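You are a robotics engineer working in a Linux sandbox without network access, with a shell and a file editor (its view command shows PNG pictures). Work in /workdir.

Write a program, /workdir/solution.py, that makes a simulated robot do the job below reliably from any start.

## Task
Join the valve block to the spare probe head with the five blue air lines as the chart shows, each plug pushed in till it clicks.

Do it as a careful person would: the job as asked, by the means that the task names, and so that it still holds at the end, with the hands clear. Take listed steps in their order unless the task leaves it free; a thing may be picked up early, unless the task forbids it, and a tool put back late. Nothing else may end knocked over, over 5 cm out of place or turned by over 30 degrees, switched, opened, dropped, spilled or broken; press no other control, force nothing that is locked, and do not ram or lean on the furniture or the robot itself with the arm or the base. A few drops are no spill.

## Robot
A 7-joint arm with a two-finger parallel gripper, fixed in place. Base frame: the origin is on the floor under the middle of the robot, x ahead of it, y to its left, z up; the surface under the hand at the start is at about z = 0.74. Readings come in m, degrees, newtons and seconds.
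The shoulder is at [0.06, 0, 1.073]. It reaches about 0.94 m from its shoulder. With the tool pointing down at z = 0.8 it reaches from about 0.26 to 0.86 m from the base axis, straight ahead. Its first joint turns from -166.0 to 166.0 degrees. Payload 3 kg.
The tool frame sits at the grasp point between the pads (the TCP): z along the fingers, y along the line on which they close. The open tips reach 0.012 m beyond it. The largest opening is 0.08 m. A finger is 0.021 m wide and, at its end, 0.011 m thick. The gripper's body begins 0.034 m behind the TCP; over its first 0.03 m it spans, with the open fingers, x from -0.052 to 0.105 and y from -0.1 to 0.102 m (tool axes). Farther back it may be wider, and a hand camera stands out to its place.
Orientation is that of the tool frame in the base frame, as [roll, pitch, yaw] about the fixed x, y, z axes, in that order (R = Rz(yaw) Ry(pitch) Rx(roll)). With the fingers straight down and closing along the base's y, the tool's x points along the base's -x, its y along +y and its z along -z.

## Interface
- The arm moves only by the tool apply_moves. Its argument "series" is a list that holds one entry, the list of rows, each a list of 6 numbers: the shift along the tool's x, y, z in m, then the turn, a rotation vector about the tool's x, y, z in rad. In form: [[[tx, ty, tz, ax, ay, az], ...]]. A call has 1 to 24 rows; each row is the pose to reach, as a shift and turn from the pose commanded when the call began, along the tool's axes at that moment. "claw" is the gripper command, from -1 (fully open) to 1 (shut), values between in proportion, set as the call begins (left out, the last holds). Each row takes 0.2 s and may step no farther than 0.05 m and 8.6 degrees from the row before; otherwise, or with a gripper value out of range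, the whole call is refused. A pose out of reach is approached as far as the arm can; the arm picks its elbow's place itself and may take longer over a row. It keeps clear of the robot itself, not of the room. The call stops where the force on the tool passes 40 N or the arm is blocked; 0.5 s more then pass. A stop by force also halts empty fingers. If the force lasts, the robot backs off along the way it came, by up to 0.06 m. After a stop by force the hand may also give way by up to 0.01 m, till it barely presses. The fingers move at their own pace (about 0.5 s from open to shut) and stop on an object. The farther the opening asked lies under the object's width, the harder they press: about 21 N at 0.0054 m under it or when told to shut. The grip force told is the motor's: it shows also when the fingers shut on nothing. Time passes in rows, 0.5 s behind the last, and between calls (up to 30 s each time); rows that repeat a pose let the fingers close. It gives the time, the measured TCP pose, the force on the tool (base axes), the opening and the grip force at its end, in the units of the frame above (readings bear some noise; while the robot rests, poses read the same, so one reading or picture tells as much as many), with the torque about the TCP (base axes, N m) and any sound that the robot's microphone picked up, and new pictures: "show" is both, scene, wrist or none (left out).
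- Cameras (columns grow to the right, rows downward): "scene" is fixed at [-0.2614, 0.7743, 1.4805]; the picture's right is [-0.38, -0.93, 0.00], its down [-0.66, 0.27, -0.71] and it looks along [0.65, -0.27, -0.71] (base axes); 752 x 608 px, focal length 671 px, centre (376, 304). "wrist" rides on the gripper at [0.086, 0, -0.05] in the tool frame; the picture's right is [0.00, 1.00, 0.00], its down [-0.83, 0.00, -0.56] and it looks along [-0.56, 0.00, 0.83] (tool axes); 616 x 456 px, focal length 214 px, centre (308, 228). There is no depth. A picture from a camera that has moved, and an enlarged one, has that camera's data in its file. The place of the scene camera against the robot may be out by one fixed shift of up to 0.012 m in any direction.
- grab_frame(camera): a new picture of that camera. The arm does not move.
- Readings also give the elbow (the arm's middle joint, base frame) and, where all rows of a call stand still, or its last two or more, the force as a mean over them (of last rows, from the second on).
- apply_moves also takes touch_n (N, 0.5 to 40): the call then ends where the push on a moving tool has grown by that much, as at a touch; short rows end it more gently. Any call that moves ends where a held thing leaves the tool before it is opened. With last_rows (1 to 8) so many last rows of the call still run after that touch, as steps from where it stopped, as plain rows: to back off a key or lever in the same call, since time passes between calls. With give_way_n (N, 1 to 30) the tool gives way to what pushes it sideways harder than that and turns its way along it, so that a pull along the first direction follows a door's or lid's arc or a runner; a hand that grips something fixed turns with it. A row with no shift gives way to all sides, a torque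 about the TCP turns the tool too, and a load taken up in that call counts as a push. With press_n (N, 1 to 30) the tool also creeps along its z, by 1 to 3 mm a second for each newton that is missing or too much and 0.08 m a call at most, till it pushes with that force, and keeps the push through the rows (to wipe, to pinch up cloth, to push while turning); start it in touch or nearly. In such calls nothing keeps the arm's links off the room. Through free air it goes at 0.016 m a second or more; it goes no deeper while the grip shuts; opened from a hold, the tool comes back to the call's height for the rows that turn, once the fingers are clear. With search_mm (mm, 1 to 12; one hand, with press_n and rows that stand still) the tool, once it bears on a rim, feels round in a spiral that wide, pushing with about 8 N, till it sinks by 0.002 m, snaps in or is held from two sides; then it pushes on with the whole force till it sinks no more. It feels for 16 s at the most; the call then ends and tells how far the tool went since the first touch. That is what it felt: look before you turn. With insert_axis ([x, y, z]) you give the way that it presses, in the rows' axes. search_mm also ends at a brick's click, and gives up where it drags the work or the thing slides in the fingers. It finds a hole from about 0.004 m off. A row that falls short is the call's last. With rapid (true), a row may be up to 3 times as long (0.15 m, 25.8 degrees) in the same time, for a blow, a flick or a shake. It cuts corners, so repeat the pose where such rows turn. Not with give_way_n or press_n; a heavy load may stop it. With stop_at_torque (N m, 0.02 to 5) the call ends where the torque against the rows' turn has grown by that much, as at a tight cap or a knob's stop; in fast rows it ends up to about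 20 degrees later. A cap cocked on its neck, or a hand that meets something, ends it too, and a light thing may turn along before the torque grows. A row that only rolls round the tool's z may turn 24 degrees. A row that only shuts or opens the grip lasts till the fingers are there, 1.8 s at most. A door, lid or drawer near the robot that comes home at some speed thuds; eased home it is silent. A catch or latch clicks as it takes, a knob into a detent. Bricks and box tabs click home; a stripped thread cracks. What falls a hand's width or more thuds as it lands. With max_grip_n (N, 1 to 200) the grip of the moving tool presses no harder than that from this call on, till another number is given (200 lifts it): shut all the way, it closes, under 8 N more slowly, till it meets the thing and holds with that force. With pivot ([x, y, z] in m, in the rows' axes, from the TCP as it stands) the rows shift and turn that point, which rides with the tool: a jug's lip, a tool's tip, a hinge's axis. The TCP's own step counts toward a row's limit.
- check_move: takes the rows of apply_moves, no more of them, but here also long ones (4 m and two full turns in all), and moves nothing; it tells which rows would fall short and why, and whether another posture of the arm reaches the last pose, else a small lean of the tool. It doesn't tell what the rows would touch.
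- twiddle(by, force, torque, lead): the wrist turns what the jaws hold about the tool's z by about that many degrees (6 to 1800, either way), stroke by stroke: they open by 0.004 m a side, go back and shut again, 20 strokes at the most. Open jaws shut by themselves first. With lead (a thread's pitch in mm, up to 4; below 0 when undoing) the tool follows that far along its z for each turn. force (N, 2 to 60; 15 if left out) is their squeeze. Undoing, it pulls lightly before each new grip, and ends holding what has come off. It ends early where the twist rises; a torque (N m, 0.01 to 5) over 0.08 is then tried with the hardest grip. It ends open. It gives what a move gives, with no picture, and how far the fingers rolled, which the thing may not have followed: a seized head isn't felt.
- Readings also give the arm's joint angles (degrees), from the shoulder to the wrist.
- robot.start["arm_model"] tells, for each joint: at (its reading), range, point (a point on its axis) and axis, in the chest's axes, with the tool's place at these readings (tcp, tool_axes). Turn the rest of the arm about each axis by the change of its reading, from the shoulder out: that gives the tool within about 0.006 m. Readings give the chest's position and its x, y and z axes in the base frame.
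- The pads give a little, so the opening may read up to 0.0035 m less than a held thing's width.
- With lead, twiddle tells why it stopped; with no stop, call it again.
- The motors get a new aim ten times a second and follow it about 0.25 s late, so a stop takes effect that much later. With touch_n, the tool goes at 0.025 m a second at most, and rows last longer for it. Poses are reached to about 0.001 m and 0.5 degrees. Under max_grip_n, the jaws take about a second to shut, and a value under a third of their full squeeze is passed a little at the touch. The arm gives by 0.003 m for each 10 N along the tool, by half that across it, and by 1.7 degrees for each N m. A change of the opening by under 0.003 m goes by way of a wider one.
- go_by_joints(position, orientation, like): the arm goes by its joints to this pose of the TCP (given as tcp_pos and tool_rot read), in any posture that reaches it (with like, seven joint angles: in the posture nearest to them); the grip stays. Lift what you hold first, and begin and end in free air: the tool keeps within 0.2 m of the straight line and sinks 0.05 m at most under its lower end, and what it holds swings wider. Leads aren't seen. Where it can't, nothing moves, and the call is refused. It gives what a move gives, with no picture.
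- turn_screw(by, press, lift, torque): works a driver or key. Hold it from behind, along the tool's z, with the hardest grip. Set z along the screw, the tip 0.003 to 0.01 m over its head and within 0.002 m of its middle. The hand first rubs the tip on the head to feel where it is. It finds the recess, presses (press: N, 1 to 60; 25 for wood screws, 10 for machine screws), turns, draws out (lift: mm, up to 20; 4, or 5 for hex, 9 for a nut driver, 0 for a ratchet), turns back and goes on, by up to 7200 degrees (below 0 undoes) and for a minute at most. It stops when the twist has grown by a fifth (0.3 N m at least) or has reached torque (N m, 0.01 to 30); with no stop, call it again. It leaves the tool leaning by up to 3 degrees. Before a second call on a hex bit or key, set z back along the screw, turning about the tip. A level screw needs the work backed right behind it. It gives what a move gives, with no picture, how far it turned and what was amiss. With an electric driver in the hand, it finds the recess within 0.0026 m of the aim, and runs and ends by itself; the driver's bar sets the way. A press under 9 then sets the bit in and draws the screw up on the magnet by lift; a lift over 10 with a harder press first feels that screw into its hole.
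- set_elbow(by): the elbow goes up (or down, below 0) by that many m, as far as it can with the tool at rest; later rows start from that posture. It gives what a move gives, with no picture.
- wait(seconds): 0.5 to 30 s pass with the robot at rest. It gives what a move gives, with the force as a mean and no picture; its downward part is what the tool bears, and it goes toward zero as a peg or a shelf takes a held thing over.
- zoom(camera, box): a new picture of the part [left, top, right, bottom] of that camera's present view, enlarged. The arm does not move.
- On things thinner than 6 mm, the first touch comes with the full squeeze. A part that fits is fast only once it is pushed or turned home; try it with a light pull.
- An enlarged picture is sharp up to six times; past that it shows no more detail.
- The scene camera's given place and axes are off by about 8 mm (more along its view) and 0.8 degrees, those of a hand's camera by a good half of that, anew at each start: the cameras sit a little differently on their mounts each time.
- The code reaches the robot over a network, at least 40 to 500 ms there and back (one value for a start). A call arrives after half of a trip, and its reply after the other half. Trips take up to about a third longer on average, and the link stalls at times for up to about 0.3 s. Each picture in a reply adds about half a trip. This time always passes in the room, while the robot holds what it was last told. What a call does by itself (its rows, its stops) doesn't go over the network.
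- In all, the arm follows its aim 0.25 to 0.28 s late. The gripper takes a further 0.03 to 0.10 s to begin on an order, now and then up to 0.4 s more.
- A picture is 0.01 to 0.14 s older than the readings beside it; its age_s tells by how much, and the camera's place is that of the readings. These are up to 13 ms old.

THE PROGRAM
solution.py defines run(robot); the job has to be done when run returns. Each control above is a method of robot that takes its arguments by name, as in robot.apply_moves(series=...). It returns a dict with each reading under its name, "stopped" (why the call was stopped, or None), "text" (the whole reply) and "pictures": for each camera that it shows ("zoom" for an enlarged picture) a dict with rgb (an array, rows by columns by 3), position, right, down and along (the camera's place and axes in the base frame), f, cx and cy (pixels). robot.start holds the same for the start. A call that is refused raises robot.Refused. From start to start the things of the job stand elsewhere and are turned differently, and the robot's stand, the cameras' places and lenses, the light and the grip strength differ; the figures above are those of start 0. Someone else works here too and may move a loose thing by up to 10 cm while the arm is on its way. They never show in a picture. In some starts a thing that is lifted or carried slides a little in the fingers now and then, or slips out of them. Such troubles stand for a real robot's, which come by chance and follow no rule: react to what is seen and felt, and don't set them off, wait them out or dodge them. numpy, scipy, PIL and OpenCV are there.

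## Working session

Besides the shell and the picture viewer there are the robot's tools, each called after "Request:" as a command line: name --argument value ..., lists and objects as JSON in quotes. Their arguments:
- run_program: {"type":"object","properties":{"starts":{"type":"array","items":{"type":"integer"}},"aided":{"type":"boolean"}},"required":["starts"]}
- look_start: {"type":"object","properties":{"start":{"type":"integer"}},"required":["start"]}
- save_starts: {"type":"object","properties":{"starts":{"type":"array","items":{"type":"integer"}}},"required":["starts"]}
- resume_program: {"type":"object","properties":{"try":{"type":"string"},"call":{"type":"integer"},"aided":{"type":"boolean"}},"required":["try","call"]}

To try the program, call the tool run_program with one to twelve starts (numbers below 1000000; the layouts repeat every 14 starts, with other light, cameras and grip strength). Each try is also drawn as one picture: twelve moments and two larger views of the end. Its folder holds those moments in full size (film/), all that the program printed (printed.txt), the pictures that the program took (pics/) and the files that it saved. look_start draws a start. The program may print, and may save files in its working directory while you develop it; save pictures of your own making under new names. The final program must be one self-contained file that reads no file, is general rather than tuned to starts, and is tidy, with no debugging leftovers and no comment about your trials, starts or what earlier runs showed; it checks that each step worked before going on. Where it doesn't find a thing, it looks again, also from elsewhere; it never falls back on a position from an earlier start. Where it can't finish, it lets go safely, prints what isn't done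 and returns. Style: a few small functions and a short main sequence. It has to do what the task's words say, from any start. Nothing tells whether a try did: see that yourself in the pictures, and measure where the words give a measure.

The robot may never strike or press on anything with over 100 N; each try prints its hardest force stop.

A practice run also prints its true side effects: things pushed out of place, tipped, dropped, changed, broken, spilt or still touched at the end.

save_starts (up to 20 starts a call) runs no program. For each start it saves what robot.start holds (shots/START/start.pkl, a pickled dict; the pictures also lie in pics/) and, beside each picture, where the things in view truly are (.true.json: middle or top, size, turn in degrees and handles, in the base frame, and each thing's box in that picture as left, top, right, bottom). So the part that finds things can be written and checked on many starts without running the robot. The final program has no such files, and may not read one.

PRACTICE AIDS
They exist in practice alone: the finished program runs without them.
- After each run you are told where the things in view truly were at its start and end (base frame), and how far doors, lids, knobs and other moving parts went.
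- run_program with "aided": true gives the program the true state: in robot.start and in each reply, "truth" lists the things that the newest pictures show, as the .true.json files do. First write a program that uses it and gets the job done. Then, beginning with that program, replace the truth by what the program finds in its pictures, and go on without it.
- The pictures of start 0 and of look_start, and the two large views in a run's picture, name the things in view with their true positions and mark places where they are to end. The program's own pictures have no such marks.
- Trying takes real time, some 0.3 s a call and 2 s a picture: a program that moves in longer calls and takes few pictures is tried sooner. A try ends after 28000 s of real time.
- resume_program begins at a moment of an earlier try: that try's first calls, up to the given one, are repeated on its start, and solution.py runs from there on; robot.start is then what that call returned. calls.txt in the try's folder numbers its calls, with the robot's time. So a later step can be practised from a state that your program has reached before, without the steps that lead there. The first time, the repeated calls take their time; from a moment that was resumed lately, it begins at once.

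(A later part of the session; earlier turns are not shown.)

```bash
cd /workdir && cat src/c_arm.py src/d_plugs.py
```

```text
# ---------------------------------------------------------------- the arm

def claw_for(gap):
    return 1 - gap / 0.04


class Arm:
    """The robot, commanded and read in the bench frame."""

    def __init__(self, robot):
        self.robot, self.reply, self.sounds = robot, robot.start, []
        self.lens = robot.start["pictures"]["wrist"]
        self.mount = np.zeros(6)
        self.set_frame(np.zeros(3), np.eye(3))

    def set_frame(self, origin, axes):
        self.origin, self.frame = origin, axes
        self.base = -origin @ axes
        self.aim = self.pose

    @property
    def pose(self):
        axes = Rotation.from_euler("xyz", self.reply["tool_rot"], degrees=True).as_matrix()
        return pose_from((self.reply["tcp_pos"] - self.origin) @ self.frame, self.frame.T @ axes)

    @property
    def force(self):
        return np.array(self.reply.get("mean force", self.reply["wrist_force"])) @ self.frame

    @property
    def trouble(self):
        """Why the last call ended early or fell short, or None."""
        return self.reply["stopped"] or ("out of reach" if "out of reach" in self.reply["text"] else None)

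    def unwound(self, pose):
        """The pose with its azimuth counted from the robot's side, so that the wrist stays in its range."""
        home = azimuth_of(self.base - pose[:3])
        return np.r_[pose[:3], home + wrapped(pose[3] - home), pose[4:]]

    def row(self, pose):
        axes = axes_of(self.aim)
        twist = Rotation.from_matrix(axes.T @ axes_of(pose)).as_rotvec()
        return [float(v) for v in np.r_[(pose[:3] - self.aim[:3]) @ axes, twist]]

    def note(self, reply, aim):
        """Takes in a reply; the aim is kept while the tool follows it, as rows count from the aim."""
        self.reply = reply
        self.sounds += [line for line in reply["text"].splitlines() if line.startswith("heard")]
        miss = self.pose - aim
        miss[3:] = wrapped(miss[3:])
        self.aim = aim + miss * (1 if self.trouble else 0.1)
        log_reply(self, miss)  # dev

    def run_rows(self, poses, **options):
        self.note(self.robot.apply_moves(series=[[self.row(pose) for pose in poses]], **options), poses[-1])
        return self.trouble

    def path(self, waypoints, step, angle=8):
        poses, here = [], self.unwound(self.aim)
        for there in map(self.unwound, waypoints):
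            change = np.abs(there - here)
            count = max(np.linalg.norm(change[:3]) / step, (np.hypot(*change[3:5]) + change[5]) / angle, 1)
            poses += list(np.linspace(here, there, int(np.ceil(count)) + 1)[1:])
            here = there
        return poses

    def move(self, *waypoints, step=0.045, **options):
        """Goes through the waypoints; returns why it stopped early, or None."""
        poses = self.path(waypoints, step)
        poses.append(poses[-1])
        for first in range(0, len(poses), 24):
            if self.run_rows(poses[first:first + 24], **options):
                break
        return self.trouble

    def reaches(self, *waypoints):
        rows = [self.row(pose) for pose in self.path(waypoints, 1.0, 90)]
        return "fall short" not in self.robot.check_move(series=[rows])["text"]

    def go(self, *waypoints, **options):
        """A move that has to arrive."""
        if self.move(*waypoints, **options) and np.linalg.norm(self.pose[:3] - waypoints[-1][:3]) > 0.004:
            raise Setback(f"a move fell short ({self.trouble})")

    def nudge(self, shift, **options):
        self.run_rows([shifted(self.aim, shift * share) for share in (0.5, 1, 1, 1)], **options)

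    def open_to(self, gap):
        self.nudge(0 * Z, claw=claw_for(gap))

    def raise_elbow(self):
        self.note(self.robot.set_elbow(by=0.3), self.aim)

    def heard(self, sound):
        return any(sound in line for line in self.sounds)

    def view_of(self, picture, mount):
        axes = np.array([picture["right"], picture["down"], picture["along"]])
        place, axes = remounted(np.array(picture["position"]), axes, mount)
        return View(picture["rgb"], (place - self.origin) @ self.frame, axes @ self.frame,
                    picture["f"], np.array([picture["cx"], picture["cy"]]))

    def look(self, points, margin):
        """An enlarged picture of these points, with a margin around them, from the hand's camera."""
        size = np.array(self.lens["rgb"].shape[1::-1])
        local = ((np.atleast_2d(points) - self.pose[:3]) @ axes_of(self.pose) - CAMERA_PLACE) @ CAMERA_AXES.T
        spots = np.vstack([(local[:, :2] + s) / np.maximum(local[:, 2:], 0.02) for s in (-margin, margin)])
        pixels = size / 2 + self.lens["f"] * spots
        box = size * np.clip((np.ptp(pixels, axis=0) / size).max(), 1 / 6, 1)
        corner = np.clip((pixels.min(0) + pixels.max(0) - box) / 2, 0, size - box)
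        reply = self.robot.zoom(camera="wrist", box=[int(v) for v in np.r_[corner, corner + box]])
        view = self.view_of(reply["pictures"]["zoom"], self.mount)
        record(self, view, reply)  # dev
        return view


# ---------------------------------------------------------------- plugs

def plug_likeness(view, blue, dark, points, axes):
    """For each of the points and each of the axes, how well a plug there explains the picture."""
    points, axes = points[:, None], axes[None]
    side = unit(np.cross(axes, view.place - points))
    top = np.cross(side, axes)

    def mean(image, along, radius, *angles):
        spots = [points + s * axes + radius * (np.cos(a) * top + np.sin(a) * side)
                 for s in along for a in np.radians(angles)]
        return np.mean([view.sample(image, spot) for spot in spots], 0)

    collet = np.minimum(mean(blue, [-0.007], 0.0055, -45, -25), mean(blue, [-0.007], 0.0055, 25, 45))
    sleeve = mean(dark, [-0.003, 0.0, 0.003], 0.006, -45, -20, 20, 45)
    nut = 1 - mean(np.maximum(blue, dark), [0.011, 0.015], 0.007, -25, 0, 25)
    hose = mean(blue, [-0.016, -0.020], 0.001, -90, 90)
    beside = 1 - mean(dark, [-0.007, 0.001], 0.0105, -90, 90)
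    return collet * sleeve * (0.3 + 0.7 * nut) * (0.5 + 0.5 * hose) * (0.5 + 0.5 * beside)


def spot_plugs(view, centre, half_width, half_depth):
    """The plugs that lie about level in this area, likeliest first."""
    blue = cv2.GaussianBlur(view.blue, (0, 0), 0.6)
    dark = cv2.GaussianBlur(view.darkness(np.percentile(view.value, 60)), (0, 0), 0.6)
    grid = patch(centre, X, Y, half_width, half_depth, 0.001)
    near = ndimage.maximum_filter(cv2.blur(view.sample(blue, grid), (3, 3)), 21) > 0.5
    points = grid[near & (cv2.blur(view.sample(dark, grid), (5, 5)) > 0.5)][:30000]
    if len(points) == 0:
        return []
    axes = level(np.arange(0.0, 360, 10))
    likeness = np.vstack([plug_likeness(view, blue, dark, part, axes)
                          for part in np.array_split(points, 1 + len(points) // 3000)])
    plugs = []
    for k in np.argsort(-likeness.max(1)):
        if likeness[k].max() < 0.15:
            break
        if all(np.linalg.norm(points[k] - plug.point) > 0.010 for plug in plugs):
            plugs.append(Plug(points[k], axes[likeness[k].argmax()], likeness[k].max()))
    return plugs


def outline(plug, view):
    """For each piece of the plug's outline, a few points on it and its outward direction."""
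    _, along, radius, angles, way = (np.array(column) for column in zip(*OUTLINE))
    along, angles = np.linspace(*along.T, 7).T, np.radians(np.linspace(*angles.T, 7).T)
    eye = view.place - plug.point
    side = unit(np.cross(plug.axis, eye))
    facing = np.where((way < 0) & (eye @ plug.axis < along[:, 0]), -radius, radius)
    local = np.dstack([along, radius[:, None] * np.sin(angles), facing[:, None] * np.cos(angles)])
    outward = np.where(way[:, None], way[:, None] * plug.axis, np.sign(angles[:, :1]) * side)
    return plug.point + local @ [plug.axis, side, np.cross(side, plug.axis)], outward


def nearest_edges(view, plug, reach):
    """For each piece of the outline, the pixel of the edge found within reach, its normal and its strength."""
    pieces, outward = outline(plug, view)
    offsets = np.arange(-reach - 0.0008, reach + 0.0008, 0.00004)
    found = []
    for (kind, *_), points, way in zip(OUTLINE, pieces, outward):
        colour = view.sample(view.rgb, points[:, None] + offsets[:, None] * way).mean(0) / view.light
        slope = ndimage.gaussian_filter1d(colour, 4, axis=0, order=1, mode="nearest") * 10
        edge = {"blue": slope[:, 0] - slope[:, 2], "dark": 1.5 * slope[:, 0], "metal": np.abs(slope[:, 0])}[kind]
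        peaks = np.where(edge == ndimage.maximum_filter1d(edge, 5), edge, 0)
        k = np.argmax(np.sqrt(np.maximum(peaks, 0)) * np.exp(-(offsets / reach) ** 2 / 2))
        here, beside = (view.project(points + (offsets[k] + more) * way).mean(0) for more in (0, 0.001))
        found.append([*here, *(beside - here) / np.sum((beside - here) ** 2), np.clip(peaks[k] / 0.12, 0, 1)])
    return np.array(found)


def fit_plug(views, start, trust):
    """The plug's pose by its edges in the views; trust is how far its place and its axis may be off."""
    side = unit(np.cross(start.axis, views[0].place - start.point))
    tilts = np.array([side, np.cross(side, start.axis)])

    def posed(q):
        return Plug(start.point + q[:3], unit(start.axis + q[3:] @ tilts))

    def gaps(q):
        middles = np.vstack([view.project(outline(posed(q), view)[0]).mean(1) for view in views])
        return np.sum((middles - edges[:, :2]) * edges[:, 2:4], 1)

    q = np.zeros(5)
    for reach in (0.003, 0.0015, 0.0008, 0.0004):
        edges = np.vstack([nearest_edges(view, posed(q), reach) for view in views])
        q = least_squares(lambda q: np.r_[edges[:, 4] * gaps(q) / (200 * reach), q / np.repeat(trust, (3, 2)) * 0.0004 / reach],
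                          q, loss="cauchy", x_scale=[1e-3] * 3 + [0.05] * 2, max_nfev=12).x
    plug = posed(q)
    plug.score = np.mean(edges[:, 4] * (np.abs(gaps(q)) < 0.3))
    plug.gaps = gaps(q), edges[:, 4]  # dev
    return plug
```

```bash
cd /workdir && cat src/e_room.py src/f_setup.py
```

```text
# ---------------------------------------------------------------- room for the hand

def box_points(boxes, step):
    return np.array([point for low, high in boxes for point in product(
        *(np.linspace(a, b, 2 + int((b - a) / step)) for a, b in zip(low, high)))])


HAND_POINTS, FINGER_POINTS = box_points(HAND, 0.017), box_points(FINGERS, 0.005)


def distance_to(boxes, points):
    low, high = np.array(boxes).transpose(1, 0, 2)
    return np.linalg.norm(np.maximum(np.maximum(low - points[:, None], points[:, None] - high), 0), axis=2).min()


def hand_room(pose, boxes):
    """How far the hand keeps from the boxes and its body from what lies on the mat."""
    body, fingers = (pose[:3] + points @ axes_of(pose).T for points in (HAND_POINTS, FINGER_POINTS))
    return min(distance_to(boxes, np.vstack([body, fingers])), 3 * (body[:, 2].min() - 0.011))


def finger_room(pose, clutter):
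    """How far the open fingers keep from the clutter's points."""
    return cKDTree(clutter).query(pose[:3] + FINGER_POINTS @ axes_of(pose).T)[0].min()


def grasp_of(plug):
    """The leaning grasp from which a quarter turn of the hand stands the plug on its tip."""
    pitch = np.degrees(np.arcsin(plug.axis[2]))
    pose = pose_at(plug.point, azimuth_of(plug.axis), 45 + np.clip(pitch, -15, 6))
    return above_bench(shifted(pose, 0.0098 * np.cross(plug.axis, unit(np.cross(Z, plug.axis)))))


def other_grasps(plug):
    """Grasps that serve only to move the plug to a better place."""
    for flip, yaw, lean, roll in product((0, 180), (0, -15, 15, -30, 30), (0, -20, 20, 40), (0, -12, 12)):
        pose = pose_at(plug.point + 0.004 * plug.axis, azimuth_of(plug.axis) + flip + yaw, lean, roll)
        yield above_bench(shifted(pose, -0.007 * axes_of(pose)[:, 2]))


def above_bench(pose):
    lowest = pose[2] + (FINGER_POINTS @ axes_of(pose).T)[:, 2].min()
    return shifted(pose, max(0.0019 - lowest, 0) * Z)


def upright(held, tip, azimuth):
    """The pose that holds the plug tip down at this point, with the hand toward azimuth."""
    axes = axes_of(pose_at(tip, azimuth, -45))
    axes = Rotation.align_vectors([-Z], [axes @ held.axis])[0].as_matrix() @ axes
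    return pose_from(tip - axes @ (held.point + TIP * held.axis), axes)


def lying(held, place):
    """The pose that lays the held plug down like place."""
    way = np.sign(held.axis[0])
    lean = np.clip(np.degrees(np.arctan2(way * held.axis[2], way * held.axis[0])), -20, 45)
    pose = pose_at(place.point + 0.002 * Z, azimuth_of(way * place.axis), lean)
    return above_bench(shifted(pose, -axes_of(pose) @ held.point))


# ---------------------------------------------------------------- what lies on the mat

class Survey:
    """The loose plugs and the hoses that some views of the mat show."""
    MIDDLE, REACH = np.array([0.0, -0.10, 0.0]), (0.31, 0.20)

    def __init__(self, views, boxes):
        self.views, self.plugs = views, []
        found = [plug for view in views for plug in spot_plugs(view, self.MIDDLE + LYING_HEIGHT * Z, *self.REACH)
                 if distance_to(boxes, np.linspace(plug.point, view.place, 120)) > 0.003]
        for plug in sorted(found, key=lambda plug: -plug.score):
            if plug.score > 0.25 and all(np.linalg.norm(plug.point - other.point) > 0.011 for other in self.plugs):
                self.plugs.append(plug)
        grid = patch(self.MIDDLE + 0.003 * Z, X, Y, *self.REACH, 0.0015)
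        self.hoses = grid[self.blue_at(grid) > 0.6]
        log("survey", *self.plugs)  # dev

    def blue_at(self, points):
        return np.max([view.sample(view.blue, points) for view in self.views], 0)

    def course(self, plug, step=0.004):
        """The way that the plug's hose takes, as it appears on the level of the mat."""
        start = (plug.point - 0.012 * plug.axis) * [1, 1, 0] + 0.003 * Z
        paths, headings, gains = start[None, None], np.array([azimuth_of(-plug.axis)]), np.zeros(1)
        bends = np.array([-18, -10, -4, 0, 4, 10, 18])
        for k in range(round((HOSE - 0.02) / step)):
            turned = headings[:, None] + bends
            ends = paths[:, -1:] + step * level(turned)
            gained = (gains[:, None] + 0.97 ** k * (self.blue_at(ends) - (bends / 20) ** 2)).ravel()
            order = np.argsort(-gained)
            cells = np.round(np.c_[ends.reshape(-1, 3) / 0.001, turned.ravel() / 5])[order]
            kept = order[np.sort(np.unique(cells, axis=0, return_index=True)[1])[:120]]
            paths = np.concatenate([paths[kept // len(bends)], ends.reshape(-1, 1, 3)[kept]], 1)
            headings, gains = turned.ravel()[kept], gained[kept]
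        lost = np.convolve(self.blue_at(paths[:1])[0] < 0.3, np.ones(4), "valid") == 4
        return paths[0, :max(np.argmax(np.append(lost, True)), 1)]

    def leads_to(self, plug, port):
        """Whether the plug's hose runs to the plug that stands in this port."""
        course = cKDTree(self.course(plug))
        tops = [view.on_level(view.project(port + rise * Z), 0.003) for view in self.views for rise in (0.03, 0.05)]
        return course.query(tops)[0].min() < 0.022

    def clutter(self, but=None, lifted=False):
        """Points on all that lies here, but for this plug and, if it is lifted, its whole line."""
        points = [self.hoses, [[0, 1, 0]]]
        gone = [[0, 0, 1]]
        if but is not None:
            gone = but.point + np.linspace(-0.02, 0, 6)[:, None] * but.axis
            gone = np.vstack([gone, self.course(but)]) if lifted else gone
        for plug in self.plugs:
            if plug is not but and not (lifted and np.linalg.norm(plug.point - gone[-1]) < 0.045):
                side = unit(np.cross(Z, plug.axis))
                points.append(patch(plug.point + 0.008 * plug.axis, plug.axis, side, 0.018, 0.006, 0.003).reshape(-1, 3))
        points[0] = self.hoses[cKDTree(gone).query(self.hoses)[0] > (0.005 if lifted else 0.0075)]
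        return np.vstack(points)


# ---------------------------------------------------------------- getting ready

def find_bench(arm):
    """Sets the arm's frame on the fixture, calibrates the hand's camera there and returns the ports."""
    found = find_fixture(arm.view_of(arm.robot.start["pictures"]["scene"], np.zeros(6)), BENCH_HEIGHT)
    arm.set_frame(*found)
    middle = PORTS.mean(0)
    arm.move(shifted(arm.pose, max(0.25 - arm.pose[2], 0) * Z), viewpoint(middle, 0.26, FRONT, 30), claw=-1)
    origin, axes = find_fixture(arm.look(PORTS, 0.06), 0.0, reach=0.3)
    arm.set_frame(arm.origin + arm.frame @ origin, arm.frame @ axes)
    views = []
    for azimuth, tilt, distance in ((-135, 25, 0.22), (-90, 48, 0.24), (-45, 25, 0.22), (-90, 18, 0.22)):
        arm.move(viewpoint(middle, distance, azimuth, tilt))
        views.append(arm.look(PORTS, 0.02))
    arm.mount, ports = calibrate(views)
    origin, axes = ports[:5].mean(0) - PORTS[2], turn(Z, azimuth_of(ports[4] - ports[0]))
    arm.set_frame(arm.origin + arm.frame @ origin, arm.frame @ axes)
    return (ports - origin) @ axes


def read_chart(arm):
    """For each valve from the left, the number of the port that the chart gives it."""
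    planes = (patch(np.array([0.03, 0.23, 0.197]), X, unit([0, 0.63, 1]), 0.22, 0.06, 0.001),
              patch(np.array([0.0, 0.08, 0.098]), X, Z, 0.16, 0.018, 0.0005))
    arm.move(viewpoint(np.array([0.02, 0.15, 0.14]), 0.32, FRONT, 58))
    views = [arm.look(plane[::10, ::10].reshape(-1, 3), 0.01) for plane in planes]
    return 5 + match_digits(*map(digits, views, planes))
```

```bash
cd /workdir && cat src/g_job.py dev/hooks.py dev/lib.py dev/m.py dev/s.sh
```

```text
# ---------------------------------------------------------------- handling a plug

def close_look(arm, plug, grasp):
    """The plug measured from two sides; the hand ends above it."""
    side = unit(np.cross(Z, plug.axis))
    side *= np.sign(side @ (Survey.MIDDLE - 0.05 * Y - plug.point))
    aside = shifted(viewpoint(plug.point, 0.20, grasp[3], 0), 0.07 * side)
    aside[2] += 0.08 * (plug.point[1] > -0.04)
    arm.go(np.r_[aside[:2], 0.22, aside[3:]], aside, claw=claw_for(OPENING))
    views = [arm.look(plug.point + 0.01 * plug.axis, 0.045)]
    arm.go(shifted(grasp, (aside[2] - grasp[2]) * Z), shifted(grasp, 0.05 * Z))
    views.append(arm.look(plug.point + 0.01 * plug.axis, 0.04))
    seen = [spot_plugs(view, plug.point, 0.02, 0.02) for view in views]
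    if not all(seen):
        raise Setback("the plug is not where it was seen")
    plug = fit_plug(views, Plug(crossing(views, [found[0].point for found in seen]), seen[1][0].axis), (0.005, 0.15))
    log("close", *[f[0] for f in seen], plug)  # dev
    if plug.score < 0.45 or not 0.002 < plug.point[2] < 0.03:
        raise Setback("the plug is unclear from close by")
    return plug


def crossing(views, points):
    """Where the views' lines of sight to these points pass closest to each other."""
    across = [np.eye(3) - np.outer(ray, ray) for ray in (unit(p - view.place) for view, p in zip(views, points))]
    return np.linalg.solve(sum(across), sum(a @ p for a, p in zip(across, points)))


def in_hand(arm, held):
    """The held plug as the hand's camera shows it now, in the tool's axes."""
    if not 0.007 < arm.reply["finger_gap"] < 0.016:
        raise Setback("the plug is not in the fingers")
    point, axes = arm.pose[:3], axes_of(arm.pose)
    guess = Plug(point + axes @ held.point, axes @ held.axis)
    view = arm.look(guess.point + 0.008 * guess.axis, 0.029)
    plug = fit_plug([view], guess, (0.004, 0.15))
    return Plug((plug.point - point) @ axes, plug.axis @ axes, plug.score)


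def pick_up(arm, plug, grasp):
    """Grips the plug, with the grasp moved to where the plug proves to be; returns it in the tool's axes."""
    direct = np.allclose(grasp, grasp_of(plug))
    true = close_look(arm, plug, grasp)
    grasp = grasp_of(true) if direct else above_bench(shifted(grasp, true.point - plug.point))
    arm.go(shifted(grasp, 0.009 * Z), step=0.015)
    arm.move(grasp, step=0.0015, touch_n=5)
    arm.open_to(0)
    axes = axes_of(arm.pose)
    held = Plug((true.point - arm.pose[:3]) @ axes * [1, 0, 1], unit(true.axis @ axes * [1, 0, 1]))
    arm.go(shifted(arm.aim, 0.03 * Z), step=0.01)
    log("held", describe(held), "seen", describe(in_hand(arm, held)))  # dev
    if not 0.008 < arm.reply["finger_gap"] < (0.0128 if direct else 0.016):
        raise Setback("the fingers did not close on the plug alone")
    return held


def way_in(held, port, azimuth):
    """The poses by which the plug comes down over the port, and those by which the hand leaves."""
    hover = upright(held, port + 0.012 * Z, azimuth)
    seated = shifted(hover, -0.021 * Z)
    clear = shifted(seated, 0.035 * level(azimuth) + 0.018 * Z)
    away = pose_at(clear[:3] + 0.03 * level(azimuth) + 0.1 * Z, azimuth, -15)
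    return [shifted(hover, 0.045 * Z), hover], [seated, clear, away]


def push_home(arm, held, port, azimuth):
    """Feels for the hole and pushes till the plug clicks; returns whether it did."""
    def depth():
        return upright(held, port, azimuth)[2] - arm.pose[2]

    arm.go(upright(held, port + 0.004 * Z, azimuth), step=0.004)
    arm.sounds.clear()
    arm.move(upright(held, port - NIPPLE * Z, azimuth), step=0.002, touch_n=4)
    if depth() < 0.003:
        down = [float(v) for v in -Z @ axes_of(arm.aim)]
        arm.run_rows([arm.aim] * 6, press_n=12, search_mm=6, insert_axis=down)
    log("found", (arm.pose - upright(held, port, azimuth))[:3] * 1000)  # dev
    if depth() < 0.003:
        return False
    for _ in range(6):
        arm.nudge(-0.004 * Z)
        if arm.force[2] > (7 if arm.heard("snap") else 22):
            break
    log("pushed", (arm.pose - upright(held, port, azimuth))[:3] * 1000)  # dev
    return arm.heard("snap")


def insert(arm, held, port, azimuth):
    """Stands the held plug in the port, pushes it home and lets go."""
    arm.go(*way_in(held, port, azimuth)[0], step=0.02)
    log("held", describe(held), "seen", describe(in_hand(arm, held)))  # dev
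    if not push_home(arm, held, port, azimuth):
        shot(arm)  # dev
        arm.move(shifted(arm.aim, 0.04 * Z), step=0.005)
        raise Setback("the plug did not click")
    arm.nudge((arm.force[2] - 2) / 1900 * Z)
    arm.open_to(OPENING)
    leave = way_in(held, port, azimuth)[1]
    arm.move(leave[1], step=0.005, touch_n=5)
    arm.move(leave[2], step=0.015)


# ---------------------------------------------------------------- the job

class Job:
    def __init__(self, arm, ports):
        self.arm, self.ports, self.filled = arm, ports, set()
        self.held = self.mat = self.tail = self.clutter = None
        self.failed = []

    @property
    def boxes(self):
        return FIXTURE + [(self.ports[k] - [0.008, 0.008, 0], self.ports[k] + [0.008, 0.008, 0.04]) for k in self.filled]

    def survey(self, behind):
        """Looks over the mat, and if asked also behind the valve block."""
        def halves(y, depth):
            return [self.arm.look(patch(np.array([x, y, 0]), X, Y, 0.15, depth, 0.075).reshape(-1, 3), 0.015) for x in (-0.15, 0.15)]

        self.arm.go(viewpoint(np.array([0.0, -0.045, 0.0]), 0.30, FRONT, 18), claw=-1)
        self.arm.raise_elbow()
        views = halves(-0.2, 0.075) + ([] if behind else halves(-0.02, 0.075))
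        if behind:
            self.arm.move(viewpoint(np.array([0.0, 0.085, 0.0]), 0.31, FRONT, 22))
            views += halves(-0.02, 0.075)
        return Survey(views, self.boxes)

    def setbacks_at(self, plug):
        return sum(np.linalg.norm(plug.point - point) < 0.01 for point in self.failed)

    def choose(self, mat, plugs):
        """The plug that is best taken next and a grasp for it; one that lies badly is only moved."""
        boxes, choices = self.boxes + SURROUNDINGS, []
        for plug in plugs:
            clutter, course = mat.clutter(plug), mat.course(plug)
            worth = plug.score + min(len(course), 40) / 20 + 4 * (course[:, 1].max() > 0.01) - 2 * self.setbacks_at(plug)
            worth -= 2 * plug.point[1]
            for k, grasp in enumerate([grasp_of(plug), *other_grasps(plug)]):
                room = hand_room(grasp, boxes)
                if room > 0.004:
                    merit = 50 * min(room, 0.02) + 400 * min(finger_room(grasp, clutter), 0.005)
                    awkward = abs(wrapped(2 * (grasp[3] - azimuth_of(plug.axis)))) / 120 + abs(grasp[5]) / 24
                    choices.append((worth + merit - 2.5 * (k > 0) - awkward, plug, grasp))
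                    if k == 0 and merit > 2:
                        break
        for value, plug, grasp in sorted(choices, key=lambda choice: -choice[0])[:40]:
            if self.arm.reaches(np.r_[grasp[:2], 0.22, grasp[3:]], grasp):
                log("choose", plug, grasp, value)  # dev
                return plug, grasp
        raise Setback("no plug lies where it can be taken")

    def places(self, port):
        """Places for a plug in front of this port and pointing away from it, the clearest first."""
        clutter, rated = cKDTree(self.clutter[:, :2]), []
        for azimuth, radius in product(range(-120, -44, 5), np.arange(0.16, 0.211, 0.005)):
            place = Plug(port * [1, 1, 0] + radius * level(azimuth) + LYING_HEIGHT * Z, level(azimuth))
            if place.point[1] > -0.215 and abs(place.point[0]) < 0.17 and hand_room(grasp_of(place), self.boxes) > 0.02:
                area = patch(place.point + 0.005 * place.axis, place.axis, level(azimuth + 90), 0.005, 0.02, 0.005)
                room = clutter.query(area.reshape(-1, 3)[:, :2])[0].min()
                rated.append((min(room, 0.03) - abs(azimuth + 80) / 4000 - abs(radius - 0.19) / 10, place))
        return [place for _, place in sorted(rated, key=lambda pair: -pair[0])]

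    def put_down(self, port):
        """Lays the held plug on a clear place in front of the port, and returns that place."""
        arm = self.arm
        for place in self.places(port)[:40]:
            pose = lying(self.held, place)
            if arm.reaches(shifted(pose, 0.17 * Z), pose):
                arm.move(shifted(arm.aim, max(0.15 - arm.aim[2], 0) * Z), shifted(pose, 0.17 * Z), shifted(pose, 0.012 * Z), step=0.025)
                arm.move(pose, step=0.002, touch_n=4)
                break
        self.let_go()
        return place

    def let_go(self):
        self.arm.open_to(OPENING)
        self.held = None
        self.arm.move(shifted(self.arm.aim, max(0.2 - self.arm.aim[2], 0.02) * Z), step=0.02)

    def take(self, mat, plugs):
        """Picks up the best of these plugs; returns whether it is held so that it can be pushed in."""
        plug, grasp = self.choose(mat, plugs)
        self.clutter, self.course = mat.clutter(plug, lifted=True), mat.course(plug)
        self.failed.append(plug.point)
        self.held = pick_up(self.arm, plug, grasp)
        self.failed.pop()
        return np.allclose(grasp, grasp_of(plug))

    def plug_valve(self, valve):
        """Takes a free line, lays its far end ready on the mat and pushes its near end into the valve."""
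        arm, port = self.arm, self.ports[valve]
        self.mat = self.survey(behind=not self.filled or not self.mat.plugs)
        if not self.take(self.mat, self.mat.plugs):
            self.put_down(self.ports[2])
            return
        middle = np.clip(self.course.mean(0), [-0.1, -0.18, 0], [0.1, 0.06, 0])
        arm.go(pose_at(middle + 0.25 * Z, arm.aim[3], 45), pose_at([0, -0.15, 0.385], arm.aim[3], 45), step=0.025)
        for self.tail in self.places(port)[:40]:
            out = azimuth_of(self.tail.axis)
            foot = self.tail.point * [1, 1, 0] + 0.018 * self.tail.axis + 0.07 * level(out - 70)
            hang = pose_at(foot + 0.385 * Z, out - 70, 45)
            lay = [shifted(hang, -0.075 * Z), pose_at(foot - 0.1 * self.tail.axis + 0.22 * Z, out - 50, 40),
                   pose_at(port * [1, 1, 0] + 0.05 * level(out - 30) + 0.16 * Z, out - 30, 10)]
            if arm.reaches(hang, *lay, *sum(way_in(self.held, port, out - 30), []), grasp_of(self.tail)):
                break
        else:
            raise Setback("no place for the far end is in reach")
        log("lay", self.tail)  # dev
        arm.go(hang, step=0.02)
        arm.note(arm.robot.wait(seconds=2), arm.aim)
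        arm.go(*lay, step=0.02)
        insert(arm, self.held, port, out - 30)
        self.held = None
        self.filled.add(valve)

    def find_tail(self, mat, port):
        """The plug at the far end of the line that stands in this port."""
        def signs(plug):
            expected = np.linalg.norm(plug.point - self.tail.point) < 0.05 and plug.axis @ self.tail.axis > 0.5
            new = all(np.linalg.norm(plug.point - old.point) > 0.012 or plug.axis @ old.axis < 0.8 for old in self.mat.plugs)
            log("signs", plug, expected, new, mat.leads_to(plug, port))  # dev
            return int(expected) + new + mat.leads_to(plug, port) + 0.1 * plug.score

        near = [plug for plug in mat.plugs if np.linalg.norm(plug.point - port) < HOSE]
        best = max(near, key=signs, default=None)
        if best is None or signs(best) < 2:
            raise Setback("the line's far end is not in view")
        return best

    def plug_probe(self, valve, probe):
        """Takes the far end of the valve's line and pushes it into the probe."""
        arm, port = self.arm, self.ports[probe]
        mat = self.survey(behind=False)
        if not self.take(mat, [self.find_tail(mat, self.ports[valve])]):
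            self.tail = self.put_down(self.ports[valve])
            return
        between = (port + self.ports[valve]) / 2 * X - 0.1 * Y + 0.2 * Z
        for azimuth in (FRONT - 15, FRONT - 30, FRONT, FRONT - 45, FRONT + 15):
            ready = [pose_at(between, azimuth, 25), upright(self.held, port + 0.06 * Z + 0.05 * level(azimuth), azimuth)]
            if arm.reaches(*ready, *sum(way_in(self.held, port, azimuth), [])):
                break
        arm.go(*ready, step=0.025)
        insert(arm, self.held, port, azimuth)
        self.held = None
        self.filled.add(probe)

    def recover(self, valve):
        """Gets the hand empty and clear after a setback."""
        if self.held is not None and 0.007 < self.arm.reply["finger_gap"] < 0.016:
            self.tail = self.put_down(self.ports[valve])
        else:
            self.let_go()

    def join(self, valve, probe):
        for _ in range(7):
            try:
                if valve not in self.filled:
                    self.plug_valve(valve)
                else:
                    self.plug_probe(valve, probe)
            except Setback as why:
                print(f"Line {PORT_NAMES[valve]}-{PORT_NAMES[probe]}: {why}.")
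                log("SETBACK", str(why))  # dev
                shot(self.arm)  # dev
                self.recover(valve)
            if probe in self.filled:
                return


def run(robot):
    arm = Arm(robot)
    job = Job(arm, find_bench(arm))
    chart = read_chart(arm)
    for valve in (4, 3, 2, 1, 0):
        job.join(valve, chart[valve])
        arm.move(pose_at([0, -0.13, 0.3], FRONT, -5)); shot(arm, "done"); arm.look(PORTS, 0.08)  # dev
        if chart[valve] not in job.filled: break  # dev
    arm.move(pose_at([0, -0.13, 0.3], FRONT, 0))
    print("Filled:", "".join(PORT_NAMES[k] for k in sorted(job.filled)))


import pickle as _pickle, sys as _sys, time as _time
_REC = []
_T0 = _time.time()
np.set_printoptions(suppress=True, linewidth=200)
_LOG = open('log.txt','w',buffering=1) if 'robot_link' in ' '.join(_sys.argv) or __name__=='<run_path>' else _sys.stdout
def _p(*a): print(*a, file=_LOG)
def log(*a):
    _p(*[np.round(x, 4) if isinstance(x, (np.ndarray, float)) else
            f"Plug({np.round(x.point*1000,1)},az{azimuth_of(x.axis):.0f},ax{np.round(x.axis,2)},s{x.score:.2f})" if isinstance(x, Plug) else x for x in a])
def _who(skip=('log_reply','note','run_rows','nudge','open_to','move','go','record','look','_who','<listcomp>','<lambda>','shot')):
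    f = _sys._getframe(1)
    while f.f_code.co_name in skip: f = f.f_back
    return f.f_code.co_name
def log_reply(arm, miss):
    r = arm.reply
    extra = [l[:170] for l in r['text'].splitlines() if not l.startswith(('time','tcp_pos','tool_rot','wrist_force','mean force','moment','finger_','joint','elbow','chest','truth','stops so far'))]
    extra = [l.replace('the force on the tool changed by as much as was asked','touch').split('; the commanded')[0] for l in extra]
    _p(f"  [{r['time']:.0f} {_who()}]", np.round(arm.pose[:3]*1000, 1), np.round(arm.pose[3:]).astype(int), 'miss', np.round(np.linalg.norm(miss[:3])*1000, 1), np.round(np.abs(miss[3:]).max(), 1),
          'F', np.round(arm.force, 1), 'gap', round(r['finger_gap']*1000, 1), 'q', np.round(r['joint angles']).astype(int).tolist(), 'el', round(r['elbow'][2], 2), *extra)
def _truth(arm, reply):
    t = reply.get('truth') or []
    if isinstance(t, dict): t = t.get('things', [])
    return [((np.array(x['centre']) - arm.origin) @ arm.frame, x.get('yaw', 0) - azimuth_of(arm.frame[:, 0]), x.get('tilt')) for x in t if x.get('name') == 'air line plug']
def record(arm, view, reply, label=None):
    _REC.append(dict(label=label or _who(), jpg=cv2.imencode('.jpg', view.rgb, [cv2.IMWRITE_JPEG_QUALITY, 97, cv2.IMWRITE_JPEG_SAMPLING_FACTOR, cv2.IMWRITE_JPEG_SAMPLING_FACTOR_444])[1], cam=(view.place, view.axes, view.focal, view.centre), pose=arm.pose,
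                     truth=_truth(arm, reply), time=arm.reply['time'], gap=arm.reply['finger_gap'], frame=(arm.origin, arm.frame, arm.mount)))
    _p(f"  <pic {len(_REC)-1} {_REC[-1]['label']}>")
def shot(arm, label='scene'):
    c = arm.view_of(arm.robot.start['pictures']['scene'], np.zeros(6)) if 'scene' in arm.robot.start.get('pictures', {}) else arm.scene
    px = c.project(np.array(list(product([-0.22, 0.22], [-0.26, 0.12], [0, 0.18]))))
    lo, hi = np.clip(px.min(0), 0, [752, 608]), np.clip(px.max(0), 0, [752, 608])
    r = arm.robot.zoom(camera='scene', box=[int(v) for v in np.r_[lo, hi]])
    record(arm, arm.view_of(r['pictures']['zoom'], np.zeros(6)), r, label)
_run = run
def run(robot):
    try: _run(robot)
    finally:
        _pickle.dump(_REC, open('rec.pkl', 'wb')); print('real time', round(_time.time() - _T0))
def describe(p):
    pt, ax = p.point, p.axis
    return f"(along {(pt[0]+pt[2])*707:.1f} up {(pt[0]-pt[2])*707:.1f} y {pt[1]*1000:.1f} pitch {np.degrees(np.arctan2(ax[0],ax[2]))-45:.1f} s {p.score:.2f})"
import glob,pickle,sys,time
exec(''.join(open(p).read() for p in sorted(glob.glob('/workdir/src/*.py')))+'\nrun=globals().get("run")\n'+open('/workdir/dev/hooks.py').read())
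def rundir(name):
    return sorted(glob.glob('/workdir/runs/*'))[-1] if name=='last' else sorted(glob.glob(f'/workdir/runs/{name}*'))[0]
def load(name): return pickle.load(open(rundir(name)+'/rec.pkl','rb'))
def rgb_of(e): return cv2.imdecode(e['jpg'],1)
def view(e): return View(rgb_of(e),*e['cam'])
def montage(ims,nc,path='/workdir/v/a.png',W=1500):
    w=W//nc; h=int(w*ims[0].shape[0]/ims[0].shape[1])
    ims=[cv2.resize(np.ascontiguousarray(i[...,::-1]),(w,h),interpolation=cv2.INTER_AREA) for i in ims]
    while len(ims)%nc: ims.append(ims[0]*0)
    cv2.imwrite(path,np.vstack([np.hstack(ims[k:k+nc]) for k in range(0,len(ims),nc)]))
def tag(im,s):
    im=np.ascontiguousarray(im); cv2.putText(im,s,(5,28),0,0.9,(255,0,0),2); return im
"""m.py RUN NCOLS [labels or indices or a-b]"""
exec(open('/workdir/dev/lib.py').read())
R=load(sys.argv[1]); sel=sys.argv[3].split(',') if len(sys.argv)>3 else None
def want(i,e):
    if sel is None: return True
    for s in sel:
        if s==str(i) or s==e['label']: return True
        if '-' in s and int(s.split('-')[0])<=i<=int(s.split('-')[1]): return True
ims=[tag(rgb_of(e),f"{i} {e['label']}") for i,e in enumerate(R) if want(i,e)]
montage(ims,int(sys.argv[2])); print(len(R),len(ims))
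#!/bin/bash
# brief log
grep -v "^  <pic\|^  \[\|^signs\|^survey" runs/$1*/log.txt | sed 's/,ax\[[^]]*\]//g; s/  */ /g; s/Plug//g' | cut -c1-${2:-200}
```

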